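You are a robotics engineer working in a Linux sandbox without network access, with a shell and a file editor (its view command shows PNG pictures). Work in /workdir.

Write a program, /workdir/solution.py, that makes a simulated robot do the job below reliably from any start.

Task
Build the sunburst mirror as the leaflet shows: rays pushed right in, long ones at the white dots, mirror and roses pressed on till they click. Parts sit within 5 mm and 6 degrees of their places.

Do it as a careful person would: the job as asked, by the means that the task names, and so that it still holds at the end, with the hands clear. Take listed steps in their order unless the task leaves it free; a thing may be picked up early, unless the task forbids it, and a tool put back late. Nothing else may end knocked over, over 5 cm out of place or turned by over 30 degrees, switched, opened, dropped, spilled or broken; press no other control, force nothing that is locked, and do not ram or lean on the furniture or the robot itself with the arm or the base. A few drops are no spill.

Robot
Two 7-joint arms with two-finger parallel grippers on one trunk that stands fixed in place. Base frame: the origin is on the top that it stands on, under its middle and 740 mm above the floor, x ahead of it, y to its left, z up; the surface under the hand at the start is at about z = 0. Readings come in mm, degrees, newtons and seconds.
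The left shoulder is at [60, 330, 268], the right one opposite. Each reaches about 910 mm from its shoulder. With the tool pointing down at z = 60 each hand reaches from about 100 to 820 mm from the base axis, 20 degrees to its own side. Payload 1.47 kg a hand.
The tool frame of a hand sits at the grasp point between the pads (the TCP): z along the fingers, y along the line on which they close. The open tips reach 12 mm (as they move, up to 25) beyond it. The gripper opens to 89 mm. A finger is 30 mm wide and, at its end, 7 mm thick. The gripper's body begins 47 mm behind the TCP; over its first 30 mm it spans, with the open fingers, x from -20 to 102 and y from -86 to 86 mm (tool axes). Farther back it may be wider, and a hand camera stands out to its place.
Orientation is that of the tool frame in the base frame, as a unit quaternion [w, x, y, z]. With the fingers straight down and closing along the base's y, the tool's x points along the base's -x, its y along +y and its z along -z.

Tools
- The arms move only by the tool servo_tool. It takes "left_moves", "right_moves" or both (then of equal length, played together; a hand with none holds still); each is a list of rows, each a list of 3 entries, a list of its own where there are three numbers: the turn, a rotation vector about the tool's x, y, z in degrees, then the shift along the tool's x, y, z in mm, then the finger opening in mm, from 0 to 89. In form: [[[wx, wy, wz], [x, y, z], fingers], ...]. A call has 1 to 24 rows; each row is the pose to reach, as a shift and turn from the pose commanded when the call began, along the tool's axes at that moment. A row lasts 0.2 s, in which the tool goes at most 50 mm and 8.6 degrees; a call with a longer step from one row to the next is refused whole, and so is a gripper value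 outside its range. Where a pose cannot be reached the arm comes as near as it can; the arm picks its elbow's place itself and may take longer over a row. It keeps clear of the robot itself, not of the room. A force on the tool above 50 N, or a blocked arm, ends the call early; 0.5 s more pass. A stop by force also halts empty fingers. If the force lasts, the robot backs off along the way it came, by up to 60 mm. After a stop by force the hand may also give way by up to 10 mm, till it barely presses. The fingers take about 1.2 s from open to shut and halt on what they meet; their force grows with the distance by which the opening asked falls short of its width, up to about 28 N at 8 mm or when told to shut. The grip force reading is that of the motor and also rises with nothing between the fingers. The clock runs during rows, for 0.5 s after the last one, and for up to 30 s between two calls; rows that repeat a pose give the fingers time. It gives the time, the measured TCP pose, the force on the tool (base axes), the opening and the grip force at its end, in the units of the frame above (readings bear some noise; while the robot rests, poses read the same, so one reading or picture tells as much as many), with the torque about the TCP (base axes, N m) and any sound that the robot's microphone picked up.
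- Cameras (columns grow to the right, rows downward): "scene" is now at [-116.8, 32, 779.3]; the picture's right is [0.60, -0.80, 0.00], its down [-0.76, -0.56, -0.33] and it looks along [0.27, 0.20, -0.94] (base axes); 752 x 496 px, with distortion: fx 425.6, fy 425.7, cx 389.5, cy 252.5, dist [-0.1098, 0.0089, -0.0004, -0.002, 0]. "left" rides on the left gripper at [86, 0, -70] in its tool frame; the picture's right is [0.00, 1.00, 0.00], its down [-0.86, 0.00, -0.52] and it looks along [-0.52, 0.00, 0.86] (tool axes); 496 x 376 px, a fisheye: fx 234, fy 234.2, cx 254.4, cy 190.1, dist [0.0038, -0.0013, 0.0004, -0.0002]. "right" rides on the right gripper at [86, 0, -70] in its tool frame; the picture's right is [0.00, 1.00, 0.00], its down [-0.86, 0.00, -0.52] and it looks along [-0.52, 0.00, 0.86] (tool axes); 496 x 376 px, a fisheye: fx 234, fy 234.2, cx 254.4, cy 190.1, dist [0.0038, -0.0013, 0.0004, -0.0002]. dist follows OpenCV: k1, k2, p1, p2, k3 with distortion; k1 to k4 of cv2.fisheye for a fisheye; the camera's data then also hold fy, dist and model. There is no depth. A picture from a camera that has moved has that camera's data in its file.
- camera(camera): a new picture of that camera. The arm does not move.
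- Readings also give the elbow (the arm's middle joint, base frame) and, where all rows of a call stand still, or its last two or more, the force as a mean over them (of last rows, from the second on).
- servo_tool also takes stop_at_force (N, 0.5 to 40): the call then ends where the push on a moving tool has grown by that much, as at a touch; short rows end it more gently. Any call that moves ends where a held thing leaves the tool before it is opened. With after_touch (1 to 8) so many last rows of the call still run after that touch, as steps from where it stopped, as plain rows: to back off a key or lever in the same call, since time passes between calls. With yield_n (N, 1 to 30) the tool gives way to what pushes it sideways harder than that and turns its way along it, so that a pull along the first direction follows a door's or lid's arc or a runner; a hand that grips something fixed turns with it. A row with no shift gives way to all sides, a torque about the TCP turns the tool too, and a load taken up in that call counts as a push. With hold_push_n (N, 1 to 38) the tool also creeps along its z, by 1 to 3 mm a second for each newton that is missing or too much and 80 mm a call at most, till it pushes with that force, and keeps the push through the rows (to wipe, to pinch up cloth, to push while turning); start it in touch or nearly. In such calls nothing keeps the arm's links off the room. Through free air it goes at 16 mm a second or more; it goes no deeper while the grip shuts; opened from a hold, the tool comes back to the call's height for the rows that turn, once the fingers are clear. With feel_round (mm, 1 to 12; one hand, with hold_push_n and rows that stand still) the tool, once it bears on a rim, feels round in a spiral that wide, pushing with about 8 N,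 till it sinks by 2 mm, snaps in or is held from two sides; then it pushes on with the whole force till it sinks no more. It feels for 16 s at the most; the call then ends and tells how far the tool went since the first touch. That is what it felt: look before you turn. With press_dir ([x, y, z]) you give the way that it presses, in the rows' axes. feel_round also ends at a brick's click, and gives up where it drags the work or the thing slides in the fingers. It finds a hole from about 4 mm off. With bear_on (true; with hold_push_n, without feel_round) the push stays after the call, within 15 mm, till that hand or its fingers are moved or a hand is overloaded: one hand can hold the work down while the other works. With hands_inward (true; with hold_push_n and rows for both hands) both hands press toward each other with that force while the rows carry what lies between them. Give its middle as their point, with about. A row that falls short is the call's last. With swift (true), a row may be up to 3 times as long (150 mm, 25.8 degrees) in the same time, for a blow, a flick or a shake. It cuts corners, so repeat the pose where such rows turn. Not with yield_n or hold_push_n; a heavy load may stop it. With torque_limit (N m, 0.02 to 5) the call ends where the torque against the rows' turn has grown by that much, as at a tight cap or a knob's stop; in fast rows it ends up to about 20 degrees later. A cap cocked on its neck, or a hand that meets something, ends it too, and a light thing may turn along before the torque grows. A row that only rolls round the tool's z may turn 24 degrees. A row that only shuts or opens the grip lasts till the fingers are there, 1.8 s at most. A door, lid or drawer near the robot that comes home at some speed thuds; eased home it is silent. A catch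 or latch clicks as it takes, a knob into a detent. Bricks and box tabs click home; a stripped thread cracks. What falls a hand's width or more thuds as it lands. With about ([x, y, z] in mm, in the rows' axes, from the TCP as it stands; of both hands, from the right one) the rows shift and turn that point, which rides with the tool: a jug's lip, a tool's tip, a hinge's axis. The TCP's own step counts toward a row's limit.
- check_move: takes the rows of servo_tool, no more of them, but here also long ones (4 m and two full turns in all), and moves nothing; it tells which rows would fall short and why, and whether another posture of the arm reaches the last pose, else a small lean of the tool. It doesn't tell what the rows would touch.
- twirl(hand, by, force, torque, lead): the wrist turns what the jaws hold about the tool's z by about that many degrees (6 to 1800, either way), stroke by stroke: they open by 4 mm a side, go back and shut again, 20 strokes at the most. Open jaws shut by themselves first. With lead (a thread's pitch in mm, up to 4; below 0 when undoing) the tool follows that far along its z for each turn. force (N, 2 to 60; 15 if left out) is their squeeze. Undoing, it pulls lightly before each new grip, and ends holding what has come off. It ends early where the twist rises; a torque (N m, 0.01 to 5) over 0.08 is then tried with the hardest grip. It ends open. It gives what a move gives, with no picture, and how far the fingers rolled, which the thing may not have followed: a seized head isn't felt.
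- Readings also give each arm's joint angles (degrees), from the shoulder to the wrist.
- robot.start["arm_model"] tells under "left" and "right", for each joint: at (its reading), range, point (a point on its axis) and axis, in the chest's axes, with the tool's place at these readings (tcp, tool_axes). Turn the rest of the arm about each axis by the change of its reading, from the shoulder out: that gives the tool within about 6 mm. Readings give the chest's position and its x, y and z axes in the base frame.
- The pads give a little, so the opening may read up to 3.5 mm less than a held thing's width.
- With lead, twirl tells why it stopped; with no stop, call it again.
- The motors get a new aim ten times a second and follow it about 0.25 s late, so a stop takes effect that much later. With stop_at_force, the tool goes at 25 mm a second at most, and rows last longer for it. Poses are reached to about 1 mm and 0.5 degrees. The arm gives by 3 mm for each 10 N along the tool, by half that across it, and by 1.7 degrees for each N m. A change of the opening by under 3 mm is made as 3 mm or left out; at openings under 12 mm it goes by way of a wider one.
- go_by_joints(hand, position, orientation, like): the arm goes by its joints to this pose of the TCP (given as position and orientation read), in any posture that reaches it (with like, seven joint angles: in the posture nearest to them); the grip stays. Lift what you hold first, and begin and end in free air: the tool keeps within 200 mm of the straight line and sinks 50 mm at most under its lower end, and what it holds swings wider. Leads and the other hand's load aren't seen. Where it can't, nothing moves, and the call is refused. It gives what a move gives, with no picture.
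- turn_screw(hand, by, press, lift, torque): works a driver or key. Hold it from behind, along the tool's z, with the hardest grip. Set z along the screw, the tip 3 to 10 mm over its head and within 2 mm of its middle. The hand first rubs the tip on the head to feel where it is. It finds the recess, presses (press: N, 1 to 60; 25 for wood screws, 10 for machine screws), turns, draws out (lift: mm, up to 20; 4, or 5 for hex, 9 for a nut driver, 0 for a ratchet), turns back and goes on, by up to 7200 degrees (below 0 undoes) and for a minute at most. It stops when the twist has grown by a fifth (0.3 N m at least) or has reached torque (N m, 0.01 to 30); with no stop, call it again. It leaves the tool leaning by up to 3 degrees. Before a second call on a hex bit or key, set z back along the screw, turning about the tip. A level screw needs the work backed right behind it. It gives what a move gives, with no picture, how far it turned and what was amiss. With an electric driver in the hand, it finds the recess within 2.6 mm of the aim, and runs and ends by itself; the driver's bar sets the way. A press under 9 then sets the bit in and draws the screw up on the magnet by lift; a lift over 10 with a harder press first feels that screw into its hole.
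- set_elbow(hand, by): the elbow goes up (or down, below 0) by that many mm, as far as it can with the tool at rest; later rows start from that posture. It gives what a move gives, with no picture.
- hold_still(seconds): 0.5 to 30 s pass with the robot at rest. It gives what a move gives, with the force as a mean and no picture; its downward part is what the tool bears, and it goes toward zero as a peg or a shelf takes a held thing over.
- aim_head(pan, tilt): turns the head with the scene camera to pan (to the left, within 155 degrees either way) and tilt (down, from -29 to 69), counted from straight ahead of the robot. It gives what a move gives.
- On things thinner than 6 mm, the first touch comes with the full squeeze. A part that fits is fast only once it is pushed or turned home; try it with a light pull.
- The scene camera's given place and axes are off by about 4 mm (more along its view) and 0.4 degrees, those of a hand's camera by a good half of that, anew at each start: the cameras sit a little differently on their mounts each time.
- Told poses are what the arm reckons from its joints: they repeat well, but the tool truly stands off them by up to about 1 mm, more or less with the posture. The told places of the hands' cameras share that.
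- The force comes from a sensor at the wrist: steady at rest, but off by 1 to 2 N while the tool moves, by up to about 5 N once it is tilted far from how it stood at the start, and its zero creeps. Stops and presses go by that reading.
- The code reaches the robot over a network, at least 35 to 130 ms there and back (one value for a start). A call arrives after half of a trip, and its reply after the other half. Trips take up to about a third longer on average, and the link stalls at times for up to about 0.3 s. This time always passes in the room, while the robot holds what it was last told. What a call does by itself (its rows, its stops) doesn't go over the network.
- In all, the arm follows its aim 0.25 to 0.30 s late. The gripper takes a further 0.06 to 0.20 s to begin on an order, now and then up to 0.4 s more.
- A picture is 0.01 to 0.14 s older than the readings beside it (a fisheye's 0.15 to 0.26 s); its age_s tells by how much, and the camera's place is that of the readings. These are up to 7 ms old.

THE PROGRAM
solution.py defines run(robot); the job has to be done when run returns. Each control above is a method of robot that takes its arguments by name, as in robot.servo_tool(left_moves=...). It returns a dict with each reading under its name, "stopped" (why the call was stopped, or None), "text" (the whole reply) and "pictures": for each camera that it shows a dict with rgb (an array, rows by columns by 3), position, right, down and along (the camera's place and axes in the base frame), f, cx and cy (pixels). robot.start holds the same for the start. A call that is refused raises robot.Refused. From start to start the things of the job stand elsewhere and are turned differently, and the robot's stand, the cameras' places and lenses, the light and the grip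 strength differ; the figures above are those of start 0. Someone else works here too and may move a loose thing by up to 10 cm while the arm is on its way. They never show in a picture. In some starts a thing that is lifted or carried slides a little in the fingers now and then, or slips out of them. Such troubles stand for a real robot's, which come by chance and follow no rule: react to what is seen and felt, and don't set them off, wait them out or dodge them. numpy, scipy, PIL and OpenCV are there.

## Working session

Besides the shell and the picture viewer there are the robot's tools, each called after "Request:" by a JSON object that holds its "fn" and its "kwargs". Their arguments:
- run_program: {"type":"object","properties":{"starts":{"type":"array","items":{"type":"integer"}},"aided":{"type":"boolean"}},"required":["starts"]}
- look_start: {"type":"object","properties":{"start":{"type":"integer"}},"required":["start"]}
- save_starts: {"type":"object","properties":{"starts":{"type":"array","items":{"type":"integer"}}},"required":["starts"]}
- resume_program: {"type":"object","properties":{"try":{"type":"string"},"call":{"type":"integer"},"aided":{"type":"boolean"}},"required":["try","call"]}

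Start 0 reads:
t: 0.0
left_position: [68.0, 730.3, 273.7]
left_orientation: [0.0, 0.0, 1.0, 0.0]
left_ft_force: [0.0, 0.0, 0.0]
left_moment: [0.0, 0.0, 0.0]
left_grip_width: 88.7
left_grip_force: 0.0
left_joint angles: [-87.3, -14.8, -1.4, 124.7, -0.4, 70.1, 91.5]
left_elbow: [57.9, 305.9, 565.0]
right_position: [462.5, 22.1, 294.4]
right_orientation: [0.002, 0.0, 1.0, -0.001]
right_ft_force: [0.0, 0.0, 0.0]
right_moment: [0.0, 0.0, 0.0]
right_grip_width: 88.7
right_grip_force: 0.0
right_joint angles: [36.1, 11.0, 5.8, 92.6, -1.3, 76.4, -137.9]
right_elbow: [144.1, -263.1, 546.0]
chest position: [0.0, 0.1, 267.9]
chest axes: [[1.0, 0.0004, 0.0], [-0.0004, 1.0, 0.0], [0.0, 0.0, 1.0]]
head pan, tilt: [36.6, 70.6]
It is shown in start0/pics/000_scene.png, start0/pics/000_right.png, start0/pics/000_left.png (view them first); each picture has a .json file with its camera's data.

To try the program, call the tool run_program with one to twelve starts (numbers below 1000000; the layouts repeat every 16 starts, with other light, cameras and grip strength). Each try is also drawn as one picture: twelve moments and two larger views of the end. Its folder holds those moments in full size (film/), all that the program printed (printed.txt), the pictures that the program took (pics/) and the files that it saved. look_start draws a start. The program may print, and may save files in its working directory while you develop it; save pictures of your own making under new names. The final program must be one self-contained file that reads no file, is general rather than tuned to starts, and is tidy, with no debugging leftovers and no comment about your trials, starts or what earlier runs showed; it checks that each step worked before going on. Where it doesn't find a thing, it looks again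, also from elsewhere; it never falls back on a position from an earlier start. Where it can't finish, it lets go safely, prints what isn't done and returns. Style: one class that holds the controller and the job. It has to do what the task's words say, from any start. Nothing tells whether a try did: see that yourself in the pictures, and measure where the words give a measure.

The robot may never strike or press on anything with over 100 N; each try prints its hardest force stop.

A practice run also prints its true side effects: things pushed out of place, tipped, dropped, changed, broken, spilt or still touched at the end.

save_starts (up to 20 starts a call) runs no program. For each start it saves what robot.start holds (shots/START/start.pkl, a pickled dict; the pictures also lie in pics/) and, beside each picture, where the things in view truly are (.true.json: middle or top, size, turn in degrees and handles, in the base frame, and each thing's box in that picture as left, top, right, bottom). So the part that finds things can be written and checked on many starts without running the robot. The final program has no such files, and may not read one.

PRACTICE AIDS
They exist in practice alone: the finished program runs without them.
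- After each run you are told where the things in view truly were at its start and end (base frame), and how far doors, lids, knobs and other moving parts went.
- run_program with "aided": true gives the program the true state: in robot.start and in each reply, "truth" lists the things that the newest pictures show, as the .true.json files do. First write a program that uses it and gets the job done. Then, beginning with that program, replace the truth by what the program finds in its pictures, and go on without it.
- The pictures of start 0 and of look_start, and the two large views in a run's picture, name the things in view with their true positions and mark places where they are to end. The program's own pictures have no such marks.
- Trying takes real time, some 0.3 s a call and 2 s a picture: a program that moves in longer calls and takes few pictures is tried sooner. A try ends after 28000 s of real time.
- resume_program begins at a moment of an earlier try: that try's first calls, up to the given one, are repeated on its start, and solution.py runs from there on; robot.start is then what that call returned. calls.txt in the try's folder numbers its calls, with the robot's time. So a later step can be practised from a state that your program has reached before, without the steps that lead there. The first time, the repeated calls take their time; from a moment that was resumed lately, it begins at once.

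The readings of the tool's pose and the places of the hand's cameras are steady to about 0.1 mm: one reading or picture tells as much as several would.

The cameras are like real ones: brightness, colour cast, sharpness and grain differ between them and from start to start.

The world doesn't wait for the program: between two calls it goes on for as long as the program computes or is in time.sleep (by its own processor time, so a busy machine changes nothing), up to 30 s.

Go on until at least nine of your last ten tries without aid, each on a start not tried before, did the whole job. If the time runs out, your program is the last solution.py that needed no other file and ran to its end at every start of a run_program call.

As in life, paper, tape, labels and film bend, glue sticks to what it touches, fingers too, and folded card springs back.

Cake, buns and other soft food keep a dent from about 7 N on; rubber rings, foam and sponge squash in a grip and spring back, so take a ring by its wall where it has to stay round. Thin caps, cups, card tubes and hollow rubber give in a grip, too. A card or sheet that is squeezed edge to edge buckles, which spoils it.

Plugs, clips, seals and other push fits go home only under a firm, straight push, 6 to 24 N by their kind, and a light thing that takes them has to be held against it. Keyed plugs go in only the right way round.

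```bash
cd /workdir; ls -laR . | head -50; cat start0/pics/*.json; nproc; free -g; python3 -V; pip list 2>/dev/null
```

```text
.:
total 16
drwxr-xr-x  4 agent agent 4096 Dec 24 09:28 .
drwxr-xr-x 22 root  root  4096 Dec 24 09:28 ..
drwxr-xr-x  2 agent agent 4096 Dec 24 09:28 pics
drwxr-xr-x  3 agent agent 4096 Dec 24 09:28 start0

./pics:
total 8
drwxr-xr-x 2 agent agent 4096 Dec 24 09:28 .
drwxr-xr-x 4 agent agent 4096 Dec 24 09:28 ..

./start0:
total 12
drwxr-xr-x 3 agent agent 4096 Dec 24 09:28 .
drwxr-xr-x 4 agent agent 4096 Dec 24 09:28 ..
drwxr-xr-x 2 agent agent 4096 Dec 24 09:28 pics

./start0/pics:
total 1112
drwxr-xr-x 2 agent agent   4096 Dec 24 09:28 .
drwxr-xr-x 3 agent agent   4096 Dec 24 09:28 ..
-rw-r--r-- 1 agent agent    270 Jan  1  1970 000_left.json
-rw-r--r-- 1 agent agent 221052 Jan  1  1970 000_left.png
-rw-r--r-- 1 agent agent    268 Jan  1  1970 000_right.json
-rw-r--r-- 1 agent agent 292486 Jan  1  1970 000_right.png
-rw-r--r-- 1 agent agent    271 Jan  1  1970 000_scene.json
-rw-r--r-- 1 agent agent 600323 Jan  1  1970 000_scene.png
{"position": [-16.9, 730.2, 344.3], "right": [-0.0016, 1.0, -0.0006], "down": [0.8565, 0.0017, 0.5162], "along": [0.5162, 0.0003, -0.8565], "f": 234.0, "cx": 254.4, "cy": 190.1, "fy": 234.2, "dist": [0.0038, -0.0013, 0.0004, -0.0002], "model": "fisheye", "age_s": 0.176}{"position": [376.1, 21.5, 364.8], "right": [-0.0011, 1.0, -0.0016], "down": [0.8547, 0.0017, 0.519], "along": [0.519, -0.0008, -0.8547], "f": 234.0, "cx": 254.4, "cy": 190.1, "fy": 234.2, "dist": [0.0038, -0.0013, 0.0004, -0.0002], "model": "fisheye", "age_s": 0.232}{"position": [-116.8, 32.0, 779.3], "right": [0.596, -0.803, 0.0], "down": [-0.7574, -0.5622, -0.332], "along": [0.2666, 0.1979, -0.9433], "f": 425.6, "cx": 389.5, "cy": 252.5, "fy": 425.7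, "dist": [-0.1098, 0.0089, -0.0004, -0.002, 0], "model": "radial", "age_s": 0.031}2
               total        used        free      shared  buff/cache   available
Mem:               3           0           3           0           0           3
Swap:              0           0           0
Python 3.13.15
```

View /workdir/start0/pics/000_scene.png

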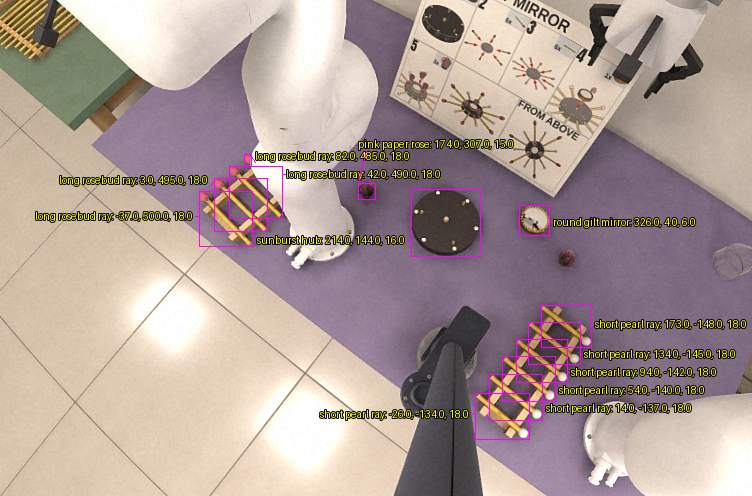

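View /workdir/start0/pics/000_right.png

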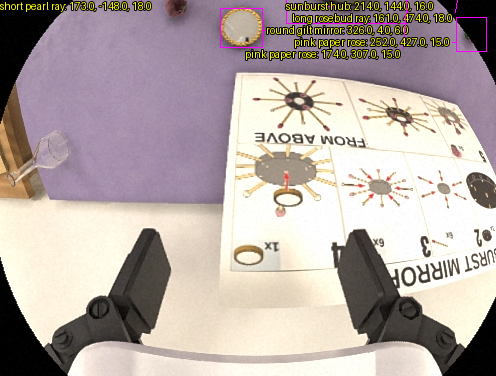

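View /workdir/start0/pics/000_left.png

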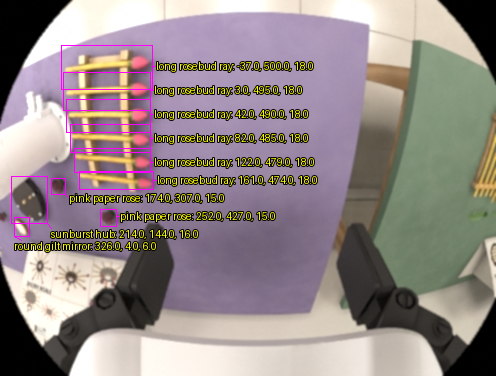

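Request:
{"fn": "save_starts", "kwargs": {"starts": [0,1,2,3,4,5,6,7,8,9,10,11,12,13,14,15]}}

```text
shots/0: start.pkl, pics/000_scene.true.json, pics/000_right.true.json, pics/000_left.true.json
shots/1: start.pkl, pics/000_scene.true.json, pics/000_right.true.json, pics/000_left.true.json
shots/2: start.pkl, pics/000_scene.true.json, pics/000_right.true.json, pics/000_left.true.json
shots/3: start.pkl, pics/000_scene.true.json, pics/000_right.true.json, pics/000_left.true.json
shots/4: start.pkl, pics/000_scene.true.json, pics/000_right.true.json, pics/000_left.true.json
shots/5: start.pkl, pics/000_scene.true.json, pics/000_right.true.json, pics/000_left.true.json
shots/6: start.pkl, pics/000_scene.true.json, pics/000_right.true.json, pics/000_left.true.json
shots/7: start.pkl, pics/000_scene.true.json, pics/000_right.true.json, pics/000_left.true.json
shots/8: start.pkl, pics/000_scene.true.json, pics/000_right.true.json, pics/000_left.true.json
shots/9: start.pkl, pics/000_scene.true.json, pics/000_right.true.json, pics/000_left.true.json
shots/10: start.pkl, pics/000_scene.true.json, pics/000_right.true.json, pics/000_left.true.json
shots/11: start.pkl, pics/000_scene.true.json, pics/000_right.true.json, pics/000_left.true.json
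shots/12: start.pkl, pics/000_scene.true.json, pics/000_right.true.json, pics/000_left.true.json
shots/13: start.pkl, pics/000_scene.true.json, pics/000_right.true.json, pics/000_left.true.json
shots/14: start.pkl, pics/000_scene.true.json, pics/000_right.true.json, pics/000_left.true.json
shots/15: start.pkl, pics/000_scene.true.json, pics/000_right.true.json, pics/000_left.true.json
```

```bash
cd /workdir; ls -R shots | head -40; cat shots/0/pics/*scene*.true.json; python3 -c "
import cv2,scipy,numpy;print(cv2.__version__,scipy.__version__,numpy.__version__)"
```

```text
shots:
0
1
10
11
12
13
14
15
2
3
4
5
6
7
8
9

shots/0:
pics
start.pkl

shots/0/pics:
000_left.json
000_left.png
000_left.true.json
000_right.json
000_right.png
000_right.true.json
000_scene.json
000_scene.png
000_scene.true.json

shots/1:
pics
start.pkl

shots/1/pics:
000_left.json
000_left.png
{"time_s": 0.0, "things": [{"name": "sunburst hub", "centre": [214.0, 144.0, 16.0], "size": [132.0, 132.0, 33.0], "yaw": 109.0, "tilt": 0, "foot_top_z": [0.0, 33.0], "box": [411, 189, 480, 256]}, {"name": "long rosebud ray", "centre": [-37.0, 500.0, 18.0], "size": [161.0, 20.0, 20.0], "yaw": 83.0, "tilt": 0, "foot_top_z": [8.0, 28.0], "box": [199, 191, 252, 246]}, {"name": "long rosebud ray", "centre": [3.0, 495.0, 18.0], "size": [161.0, 20.0, 20.0], "yaw": 83.0, "tilt": 0, "foot_top_z": [8.0, 28.0], "box": [214, 178, 267, 231]}, {"name": "long rosebud ray", "centre": [42.0, 490.0, 18.0], "size": [161.0, 20.0, 20.0], "yaw": 83.0, "tilt": 0, "foot_top_z": [8.0, 28.0], "box": [229, 166, 282, 218]}, {"name": "long rosebud ray", "centre": [82.0, 485.0, 18.0], "size": [161.0, 20.0, 20.0], "yaw": 83.0, "tilt": 0, "foot_top_z": [8.0, 28.0], "box": [244, 154, 251, 166]}, {"name": "long rosebud ray", "centre": [122.0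, 479.0, 18.0], "size": [161.0, 20.0, 20.0], "yaw": 83.0, "tilt": 0, "foot_top_z": [8.0, 28.0]}, {"name": "long rosebud ray", "centre": [161.0, 474.0, 18.0], "size": [161.0, 20.0, 20.0], "yaw": 83.0, "tilt": 0, "foot_top_z": [8.0, 28.0]}, {"name": "short pearl ray", "centre": [-26.0, -134.0, 18.0], "size": [106.0, 16.0, 16.0], "yaw": -94.0, "tilt": 0, "foot_top_z": [10.0, 26.0], "box": [475, 393, 529, 439]}, {"name": "short pearl ray", "centre": [14.0, -137.0, 18.0], "size": [106.0, 16.0, 16.0], "yaw": -94.0, "tilt": 0, "foot_top_z": [10.0, 26.0], "box": [489, 374, 542, 420]}, {"name": "short pearl ray", "centre": [54.0, -140.0, 18.0], "size": [106.0, 16.0, 16.0], "yaw": -94.0, "tilt": 0, "foot_top_z": [10.0, 26.0], "box": [502, 356, 555, 401]}, {"name": "short pearl ray", "centre": [94.0, -142.0, 18.0], "size": [106.0, 16.0, 16.0], "yaw": -94.0, "tilt": 0, "foot_top_z": [10.0, 26.0], "box": [516, 339, 567, 382]}, {"name": "short pearl ray", "centre": [134.0, -145.0, 18.0], "size": [106.0, 16.0, 16.0], "yaw": -94.0, "tilt": 0, "foot_top_z": [10.0, 26.0], "box": [528, 322, 580, 364]}, {"name": "short pearl ray", "centre": [173.0, -148.0, 18.0], "size": [106.0, 16.0, 16.0], "yaw": -94.0, "tilt": 0, "foot_top_z": [10.0, 26.0], "box": [541, 305, 591, 347]}, {"name": "round gilt mirror", "centre": [326.0, 4.0, 6.0], "size": [58.0, 58.0, 11.0], "yaw": -79.0, "tilt": 0, "foot_top_z": [0.0, 11.0], "box": [519, 205, 549, 235]}, {"name": "pink paper rose", "centre": [174.0, 307.0, 15.0], "size": [33.0, 33.0, 29.0], "yaw": 54.0, "tilt": 0, "foot_top_z": [0.0, 29.0], "box": [358, 183, 375, 199]}, {"name": "pink paper rose", "centre": [252.0, 427.0, 15.0], "size": [33.0, 33.0, 29.0], "yaw": -115.0, "tilt": 0, "foot_top_z": [0.0, 29.0]}]}4.12.0 1.16.1 2.3.5
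```

```bash
cd /workdir; cat > lst.py <<'E'
import json,pickle,glob
for s in range(16):
    th={}
    for f in glob.glob(f'shots/{s}/pics/*.true.json'):
        d=json.load(open(f))
        for t in d['things']:
            th[(t['name'],tuple(t['centre']))]=t
        if set(d)!={'time_s','things'}: print(d.keys())
    st=pickle.load(open(f'shots/{s}/start.pkl','rb'))
    print('==',s,st['left_position'],st['right_position'],st['head pan, tilt'],st['chest position'],st['pictures']['scene']['position'])
    for k in sorted(th):
        t=th[k]; print('  ',t['name'],t['centre'],t['size'],t['yaw'],{a:b for a,b in t.items() if a not in('name','centre','size','yaw','tilt','foot_top_z','box')})
E
python3 lst.py | head -120; python3 -c "
import pickle
st=pickle.load(open('shots/0/start.pkl','rb'))
for k,v in st.items():
    if k!='pictures': print(k,v)
print({k:v for k,v in st['pictures']['scene'].items() if k!='rgb'})
"
```

```text
== 0 [68.0, 730.3, 273.7] [462.5, 22.1, 294.4] [36.6, 70.6] [0.0, 0.1, 267.9] [-116.8   32.   779.3]
   long rosebud ray [-37.0, 500.0, 18.0] [161.0, 20.0, 20.0] 83.0 {}
   long rosebud ray [3.0, 495.0, 18.0] [161.0, 20.0, 20.0] 83.0 {}
   long rosebud ray [42.0, 490.0, 18.0] [161.0, 20.0, 20.0] 83.0 {}
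   long rosebud ray [82.0, 485.0, 18.0] [161.0, 20.0, 20.0] 83.0 {}
   long rosebud ray [122.0, 479.0, 18.0] [161.0, 20.0, 20.0] 83.0 {}
   long rosebud ray [161.0, 474.0, 18.0] [161.0, 20.0, 20.0] 83.0 {}
   pink paper rose [174.0, 307.0, 15.0] [33.0, 33.0, 29.0] 54.0 {}
   pink paper rose [252.0, 427.0, 15.0] [33.0, 33.0, 29.0] -115.0 {}
   round gilt mirror [326.0, 4.0, 6.0] [58.0, 58.0, 11.0] -79.0 {}
   short pearl ray [-26.0, -134.0, 18.0] [106.0, 16.0, 16.0] -94.0 {}
   short pearl ray [14.0, -137.0, 18.0] [106.0, 16.0, 16.0] -94.0 {}
   short pearl ray [54.0, -140.0, 18.0] [106.0, 16.0, 16.0] -94.0 {}
   short pearl ray [94.0, -142.0, 18.0] [106.0, 16.0, 16.0] -94.0 {}
   short pearl ray [134.0, -145.0, 18.0] [106.0, 16.0, 16.0] -94.0 {}
   short pearl ray [173.0, -148.0, 18.0] [106.0, 16.0, 16.0] -94.0 {}
   sunburst hub [214.0, 144.0, 16.0] [132.0, 132.0, 33.0] 109.0 {}
== 1 [457.1, -73.7, 261.1] [68.2, -730.2, 318.7] [-35.6, 65.8] [-0.2, -0.1, 267.9] [-111.1  -34.9  784. ]
   long rosebud ray [100.0, -616.0, 18.0] [161.0, 20.0, 20.0] -80.0 {}
   long rosebud ray [140.0, -609.0, 18.0] [161.0, 20.0, 20.0] -80.0 {}
   long rosebud ray [179.0, -602.0, 18.0] [161.0, 20.0, 20.0] -80.0 {}
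   long rosebud ray [218.0, -595.0, 18.0] [161.0, 20.0, 20.0] -80.0 {}
   long rosebud ray [258.0, -588.0, 18.0] [161.0, 20.0, 20.0] -80.0 {}
   long rosebud ray [297.0, -581.0, 18.0] [161.0, 20.0, 20.0] -80.0 {}
   pink paper rose [-17.0, -418.0, 15.0] [33.0, 33.0, 29.0] -33.0 {}
   pink paper rose [19.0, -527.0, 15.0] [33.0, 33.0, 29.0] -3.0 {}
   round gilt mirror [89.0, -169.0, 6.0] [58.0, 58.0, 11.0] -143.0 {}
   short pearl ray [124.0, 21.0, 18.0] [106.0, 16.0, 16.0] 115.0 {}
   short pearl ray [160.0, 38.0, 18.0] [106.0, 16.0, 16.0] 115.0 {}
   short pearl ray [196.0, 55.0, 18.0] [106.0, 16.0, 16.0] 115.0 {}
   short pearl ray [232.0, 72.0, 18.0] [106.0, 16.0, 16.0] 115.0 {}
   short pearl ray [268.0, 89.0, 18.0] [106.0, 16.0, 16.0] 115.0 {}
   short pearl ray [304.0, 106.0, 18.0] [106.0, 16.0, 16.0] 115.0 {}
   sunburst hub [228.0, -376.0, 16.0] [132.0, 132.0, 33.0] 30.0 {}
== 2 [387.4, -60.4, 302.3] [68.2, -730.2, 285.3] [-27.9, 69.9] [-0.1, 0.0, 268.0] [-111.5  -25.7  780. ]
   long rosebud ray [25.0, 150.0, 18.0] [161.0, 20.0, 20.0] 84.0 {}
   long rosebud ray [64.0, 146.0, 18.0] [161.0, 20.0, 20.0] 84.0 {}
   long rosebud ray [104.0, 142.0, 18.0] [161.0, 20.0, 20.0] 84.0 {}
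   long rosebud ray [144.0, 138.0, 18.0] [161.0, 20.0, 20.0] 84.0 {}
   long rosebud ray [184.0, 134.0, 18.0] [161.0, 20.0, 20.0] 84.0 {}
   long rosebud ray [224.0, 130.0, 18.0] [161.0, 20.0, 20.0] 84.0 {}
   pink paper rose [265.0, -33.0, 15.0] [33.0, 33.0, 29.0] 70.0 {}
   pink paper rose [279.0, -169.0, 15.0] [33.0, 33.0, 29.0] -82.0 {}
   round gilt mirror [185.0, -262.0, 6.0] [58.0, 58.0, 11.0] 41.0 {}
   short pearl ray [15.0, -472.0, 18.0] [106.0, 16.0, 16.0] -119.0 {}
   short pearl ray [50.0, -491.0, 18.0] [106.0, 16.0, 16.0] -119.0 {}
   short pearl ray [86.0, -511.0, 18.0] [106.0, 16.0, 16.0] -119.0 {}
   short pearl ray [121.0, -530.0, 18.0] [106.0, 16.0, 16.0] -119.0 {}
   short pearl ray [156.0, -549.0, 18.0] [106.0, 16.0, 16.0] -119.0 {}
   short pearl ray [191.0, -568.0, 18.0] [106.0, 16.0, 16.0] -119.0 {}
   sunburst hub [6.0, -155.0, 16.0] [132.0, 132.0, 33.0] 25.0 {}
== 3 [462.9, -0.3, 305.5] [68.8, -730.0, 334.4] [-27.2, 70.4] [0.2, 0.0, 268.0] [-111.8  -24.8  779.4]
   long rosebud ray [-19.0, 165.0, 18.0] [161.0, 20.0, 20.0] 95.0 {}
   long rosebud ray [21.0, 169.0, 18.0] [161.0, 20.0, 20.0] 95.0 {}
   long rosebud ray [61.0, 172.0, 18.0] [161.0, 20.0, 20.0] 95.0 {}
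   long rosebud ray [101.0, 175.0, 18.0] [161.0, 20.0, 20.0] 95.0 {}
   long rosebud ray [141.0, 179.0, 18.0] [161.0, 20.0, 20.0] 95.0 {}
   long rosebud ray [181.0, 182.0, 18.0] [161.0, 20.0, 20.0] 95.0 {}
   pink paper rose [237.0, 53.0, 15.0] [33.0, 33.0, 29.0] -105.0 {}
   pink paper rose [282.0, 129.0, 15.0] [33.0, 33.0, 29.0] -170.0 {}
   round gilt mirror [231.0, -359.0, 6.0] [58.0, 58.0, 11.0] 73.0 {}
   short pearl ray [-51.0, -548.0, 18.0] [106.0, 16.0, 16.0] -85.0 {}
   short pearl ray [-11.0, -545.0, 18.0] [106.0, 16.0, 16.0] -85.0 {}
   short pearl ray [29.0, -541.0, 18.0] [106.0, 16.0, 16.0] -85.0 {}
   short pearl ray [69.0, -538.0, 18.0] [106.0, 16.0, 16.0] -85.0 {}
   short pearl ray [109.0, -534.0, 18.0] [106.0, 16.0, 16.0] -85.0 {}
   short pearl ray [148.0, -531.0, 18.0] [106.0, 16.0, 16.0] -85.0 {}
   sunburst hub [245.0, -122.0, 16.0] [132.0, 132.0, 33.0] -167.0 {}
== 4 [68.3, 730.4, 334.9] [462.6, 15.4, 320.8] [40.4, 65.5] [0.0, -0.1, 267.9] [-113.9   39.3  784.3]
   long rosebud ray [133.0, -85.0, 18.0] [161.0, 20.0, 20.0] -82.0 {}
   long rosebud ray [172.0, -79.0, 18.0] [161.0, 20.0, 20.0] -82.0 {}
   long rosebud ray [212.0, -73.0, 18.0] [161.0, 20.0, 20.0] -82.0 {}
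   long rosebud ray [252.0, -67.0, 18.0] [161.0, 20.0, 20.0] -82.0 {}
   long rosebud ray [291.0, -61.0, 18.0] [161.0, 20.0, 20.0] -82.0 {}
   long rosebud ray [331.0, -55.0, 18.0] [161.0, 20.0, 20.0] -82.0 {}
   pink paper rose [-18.0, 171.0, 15.0] [33.0, 33.0, 29.0] -172.0 {}
   pink paper rose [36.0, 83.0, 15.0] [33.0, 33.0, 29.0] 166.0 {}
   round gilt mirror [42.0, 455.0, 6.0] [58.0, 58.0, 11.0] -167.0 {}
   short pearl ray [117.0, 676.0, 18.0] [106.0, 16.0, 16.0] 82.0 {}
   short pearl ray [157.0, 670.0, 18.0] [106.0, 16.0, 16.0] 82.0 {}
   short pearl ray [196.0, 665.0, 18.0] [106.0, 16.0, 16.0] 82.0 {}
   short pearl ray [236.0, 659.0, 18.0] [106.0, 16.0, 16.0] 82.0 {}
   short pearl ray [276.0, 653.0, 18.0] [106.0, 16.0, 16.0] 82.0 {}
   short pearl ray [315.0, 648.0, 18.0] [106.0, 16.0, 16.0] 82.0 {}
   sunburst hub [221.0, 135.0, 16.0] [132.0, 132.0, 33.0] -96.0 {}
== 5 [459.1, -57.7, 222.5] [79.4, -729.9, 313.6] [-25.0, 71.0] [-0.1, 0.1, 268.0] [-111.7  -22.6  778.8]
   long rosebud ray [9.0, 152.0, 18.0] [161.0, 20.0, 20.0] 98.0 {}
   long rosebud ray [49.0, 158.0, 18.0] [161.0, 20.0, 20.0] 98.0 {}
   long rosebud ray [89.0, 163.0, 18.0] [161.0, 20.0, 20.0] 98.0 {}
   long rosebud ray [128.0, 169.0, 18.0] [161.0, 20.0, 20.0] 98.0 {}
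   long rosebud ray [168.0, 174.0, 18.0] [161.0, 20.0, 20.0] 98.0 {}
   long rosebud ray [207.0, 180.0, 18.0] [161.0, 20.0, 20.0] 98.0 {}
   pink paper rose [243.0, 40.0, 15.0] [33.0, 33.0, 29.0] 114.0 {}
   pink paper rose [357.0, 130.0, 15.0] [33.0, 33.0, 29.0] 125.0 {}
   round gilt mirror [281.0, -265.0, 6.0] [58.0, 58.0, 11.0] -6.0 {}
   short pearl ray [-38.0, -476.0, 18.0] [106.0, 16.0, 16.0] -80.0 {}
   short pearl ray [2.0, -469.0, 18.0] [106.0, 16.0, 16.0] -80.0 {}
   short pearl ray [41.0, -462.0, 18.0] [106.0, 16.0, 16.0] -80.0 {}
   short pearl ray [81.0, -456.0, 18.0] [106.0, 16.0, 16.0] -80.0 {}
   short pearl ray [120.0, -449.0, 18.0] [106.0, 16.0, 16.0] -80.0 {}
   short pearl ray [159.0, -442.0, 18.0] [106.0, 16.0, 16.0] -80.0 {}
   sunburst hub [229.0, -131.0, 16.0] [132.0, 132.0, 33.0] 159.0 {}
== 6 [68.1, 730.6, 349.0] [386.4, 64.7, 322.4] [36.2, 65.3] [0.2, -0.1, 268.0] [-111.    36.   784.5]
   long rosebud ray [144.0, -51.0, 18.0] [161.0, 20.0, 20.0] -75.0 {}
   long rosebud ray [183.0, -41.0, 18.0] [161.0, 20.0, 20.0] -75.0 {}
   long rosebud ray [221.0, -30.0, 18.0] [161.0, 20.0, 20.0] -75.0 {}
   long rosebud ray [260.0, -20.0, 18.0] [161.0, 20.0, 20.0] -75.0 {}
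   long rosebud ray [299.0, -9.0, 18.0] [161.0, 20.0, 20.0] -75.0 {}
   long rosebud ray [337.0, 1.0, 18.0] [161.0, 20.0, 20.0] -75.0 {}
   pink paper rose [-37.0, 205.0, 15.0] [33.0, 33.0, 29.0] -13.0 {}
   pink paper rose [28.0, 100.0, 15.0] [33.0, 33.0, 29.0] 173.0 {}
   round gilt mirror [42.0, 444.0, 6.0] [58.0, 58.0, 11.0] -87.0 {}
   short pearl ray [85.0, 633.0, 18.0] [106.0, 16.0, 16.0] 83.0 {}
   short pearl ray [125.0, 628.0, 18.0] [106.0, 16.0, 16.0] 83.0 {}
   short pearl ray [165.0, 623.0, 18.0] [106.0, 16.0, 16.0] 83.0 {}
   short pearl ray [204.0, 618.0, 18.0] [106.0, 16.0, 16.0] 83.0 {}
   short pearl ray [244.0, 613.0, 18.0] [106.0, 16.0, 16.0] 83.0 {}
   short pearl ray [284.0, 607.0, 18.0] [106.0, 16.0, 16.0] 83.0 {}
   sunburst hub [208.0, 239.0, 16.0] [132.0, 132.0, 33.0] -115.0 {}
== 7 [462.6, -15.7, 277.7] [68.3, -730.4, 294.6] [-24.9, 66.5] [-0.0, 0.0, 268.1] [-106.3  -25.   783.3]
stopped None
text t: 0.0
left_position: [68.0, 730.3, 273.7]
left_orientation: [0.0, 0.0, 1.0, 0.0]
left_ft_force: [0.0, 0.0, 0.0]
left_moment: [0.0, 0.0, 0.0]
left_grip_width: 88.7
left_grip_force: 0.0
left_joint angles: [-87.3, -14.8, -1.4, 124.7, -0.4, 70.1, 91.5]
left_elbow: [57.9, 305.9, 565.0]
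right_position: [462.5, 22.1, 294.4]
right_orientation: [0.002, 0.0, 1.0, -0.001]
right_ft_force: [0.0, 0.0, 0.0]
right_moment: [0.0, 0.0, 0.0]
right_grip_width: 88.7
right_grip_force: 0.0
right_joint angles: [36.1, 11.0, 5.8, 92.6, -1.3, 76.4, -137.9]
right_elbow: [144.1, -263.1, 546.0]
chest position: [0.0, 0.1, 267.9]
chest axes: [[1.0, 0.0004, 0.0], [-0.0004, 1.0, 0.0], [0.0, 0.0, 1.0]]
head pan, tilt: [36.6, 70.6]
t 0.0
left_position [68.0, 730.3, 273.7]
left_orientation [0.0, 0.0, 1.0, 0.0]
left_ft_force [0.0, 0.0, 0.0]
left_moment [0.0, 0.0, 0.0]
left_grip_width 88.7
left_grip_force 0.0
left_joint angles [-87.3, -14.8, -1.4, 124.7, -0.4, 70.1, 91.5]
left_elbow [57.9, 305.9, 565.0]
right_position [462.5, 22.1, 294.4]
right_orientation [0.002, 0.0, 1.0, -0.001]
right_ft_force [0.0, 0.0, 0.0]
right_moment [0.0, 0.0, 0.0]
right_grip_width 88.7
right_grip_force 0.0
right_joint angles [36.1, 11.0, 5.8, 92.6, -1.3, 76.4, -137.9]
right_elbow [144.1, -263.1, 546.0]
chest position [0.0, 0.1, 267.9]
chest axes [[1.0, 0.0004, 0.0], [-0.0004, 1.0, 0.0], [0.0, 0.0, 1.0]]
head pan, tilt [36.6, 70.6]
arm_model {'left': {'at': [-87.31, -14.75, -1.35, 124.69, -0.37, 70.07, 91.51], 'range': [[-175.0, 175.0], [-116.0, 118.0], [-175.0, 175.0], [-3.0, 181.0], [-175.0, 175.0], [-95.0, 178.0], [-175.0, 175.0]], 'point': [[60.0, 330.0, 0.0], [60.0, 330.0, 0.0], [56.5, 255.5, 283.4], [57.6, 306.2, 296.7], [66.3, 654.5, 252.8], [66.3, 654.5, 252.8], [68.3, 730.5, 155.8]], 'axis': [[0.0, 0.0, -1.0], [-0.9989, 0.0469, 0.0], [0.0119, 0.2544, -0.967], [-0.9997, 0.0241, -0.006], [-0.0247, -0.9397, 0.3411], [-0.9997, 0.0263, 0.0001], [0.0001, 0.0003, 1.0]], 'slides': [False, False, False, False, False, False, False], 'tcp': [68.3, 730.4, 6.0], 'tool_axes': [[-1.0, 0.0, 0.0001], [0.0, 1.0, -0.0003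], [-0.0001, -0.0003, -1.0]]}, 'right': {'at': [36.07, 10.98, 5.83, 92.56, -1.32, 76.44, -137.86], 'range': [[-175.0, 175.0], [-116.0, 118.0], [-175.0, 175.0], [-3.0, 181.0], [-175.0, 175.0], [-95.0, 178.0], [-175.0, 175.0]], 'point': [[60.0, -330.0, 0.0], [60.0, -330.0, 0.0], [105.1, -297.1, 287.7], [143.4, -262.7, 277.7], [405.2, -28.6, 273.2], [405.2, -28.6, 273.2], [461.9, 22.2, 176.3]], 'axis': [[0.0, 0.0, 1.0], [-0.5887, 0.8083, 0.0], [0.154, 0.1121, 0.9817], [-0.6662, 0.7455, 0.0193], [0.7221, 0.6514, -0.2331], [-0.6703, 0.742, -0.003], [0.0031, -0.0013, -1.0]], 'slides': [False, False, False, False, False, False, False], 'tcp': [462.3, 22.0, 26.6], 'tool_axes': [[-1.0, 0.0008, -0.0031], [0.0008, 1.0, -0.0013], [0.0031, -0.0013, -1.0]]}}
{'position': array([-116.8,   32. ,  779.3]), 'right': array([ 0.596, -0.803,  0.   ]), 'down': array([-0.7574, -0.5622, -0.332 ]), 'along': array([ 0.2666,  0.1979, -0.9433]), 'f': 425.6, 'cx': 389.5, 'cy': 252.5, 'fy': 425.7, 'dist': array([-0.1098,  0.0089, -0.0004, -0.002 ,  0.    ]), 'model': 'radial', 'age_s': 0.031}Exception ignored on flushing sys.stdout:
BrokenPipeError: [Errno 32] Broken pipe
```

```bash
cd /workdir; python3 -c "
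import cv2,numpy as np
im=cv2.imread('shots/0/pics/000_scene.png')
c=im[0:270,370:660]
cv2.imwrite('pics/a.png',cv2.resize(c,None,fx=4,fy=4,interpolation=cv2.INTER_CUBIC))
ims=[cv2.imread(f'shots/{s}/pics/000_scene.png') for s in range(16)]
for k in range(4):
  cv2.imwrite(f'pics/m{k}.png',np.vstack([np.hstack(ims[4*k:4*k+2]),np.hstack(ims[4*k+2:4*k+4])]))
"
```

```text
(no output)
```

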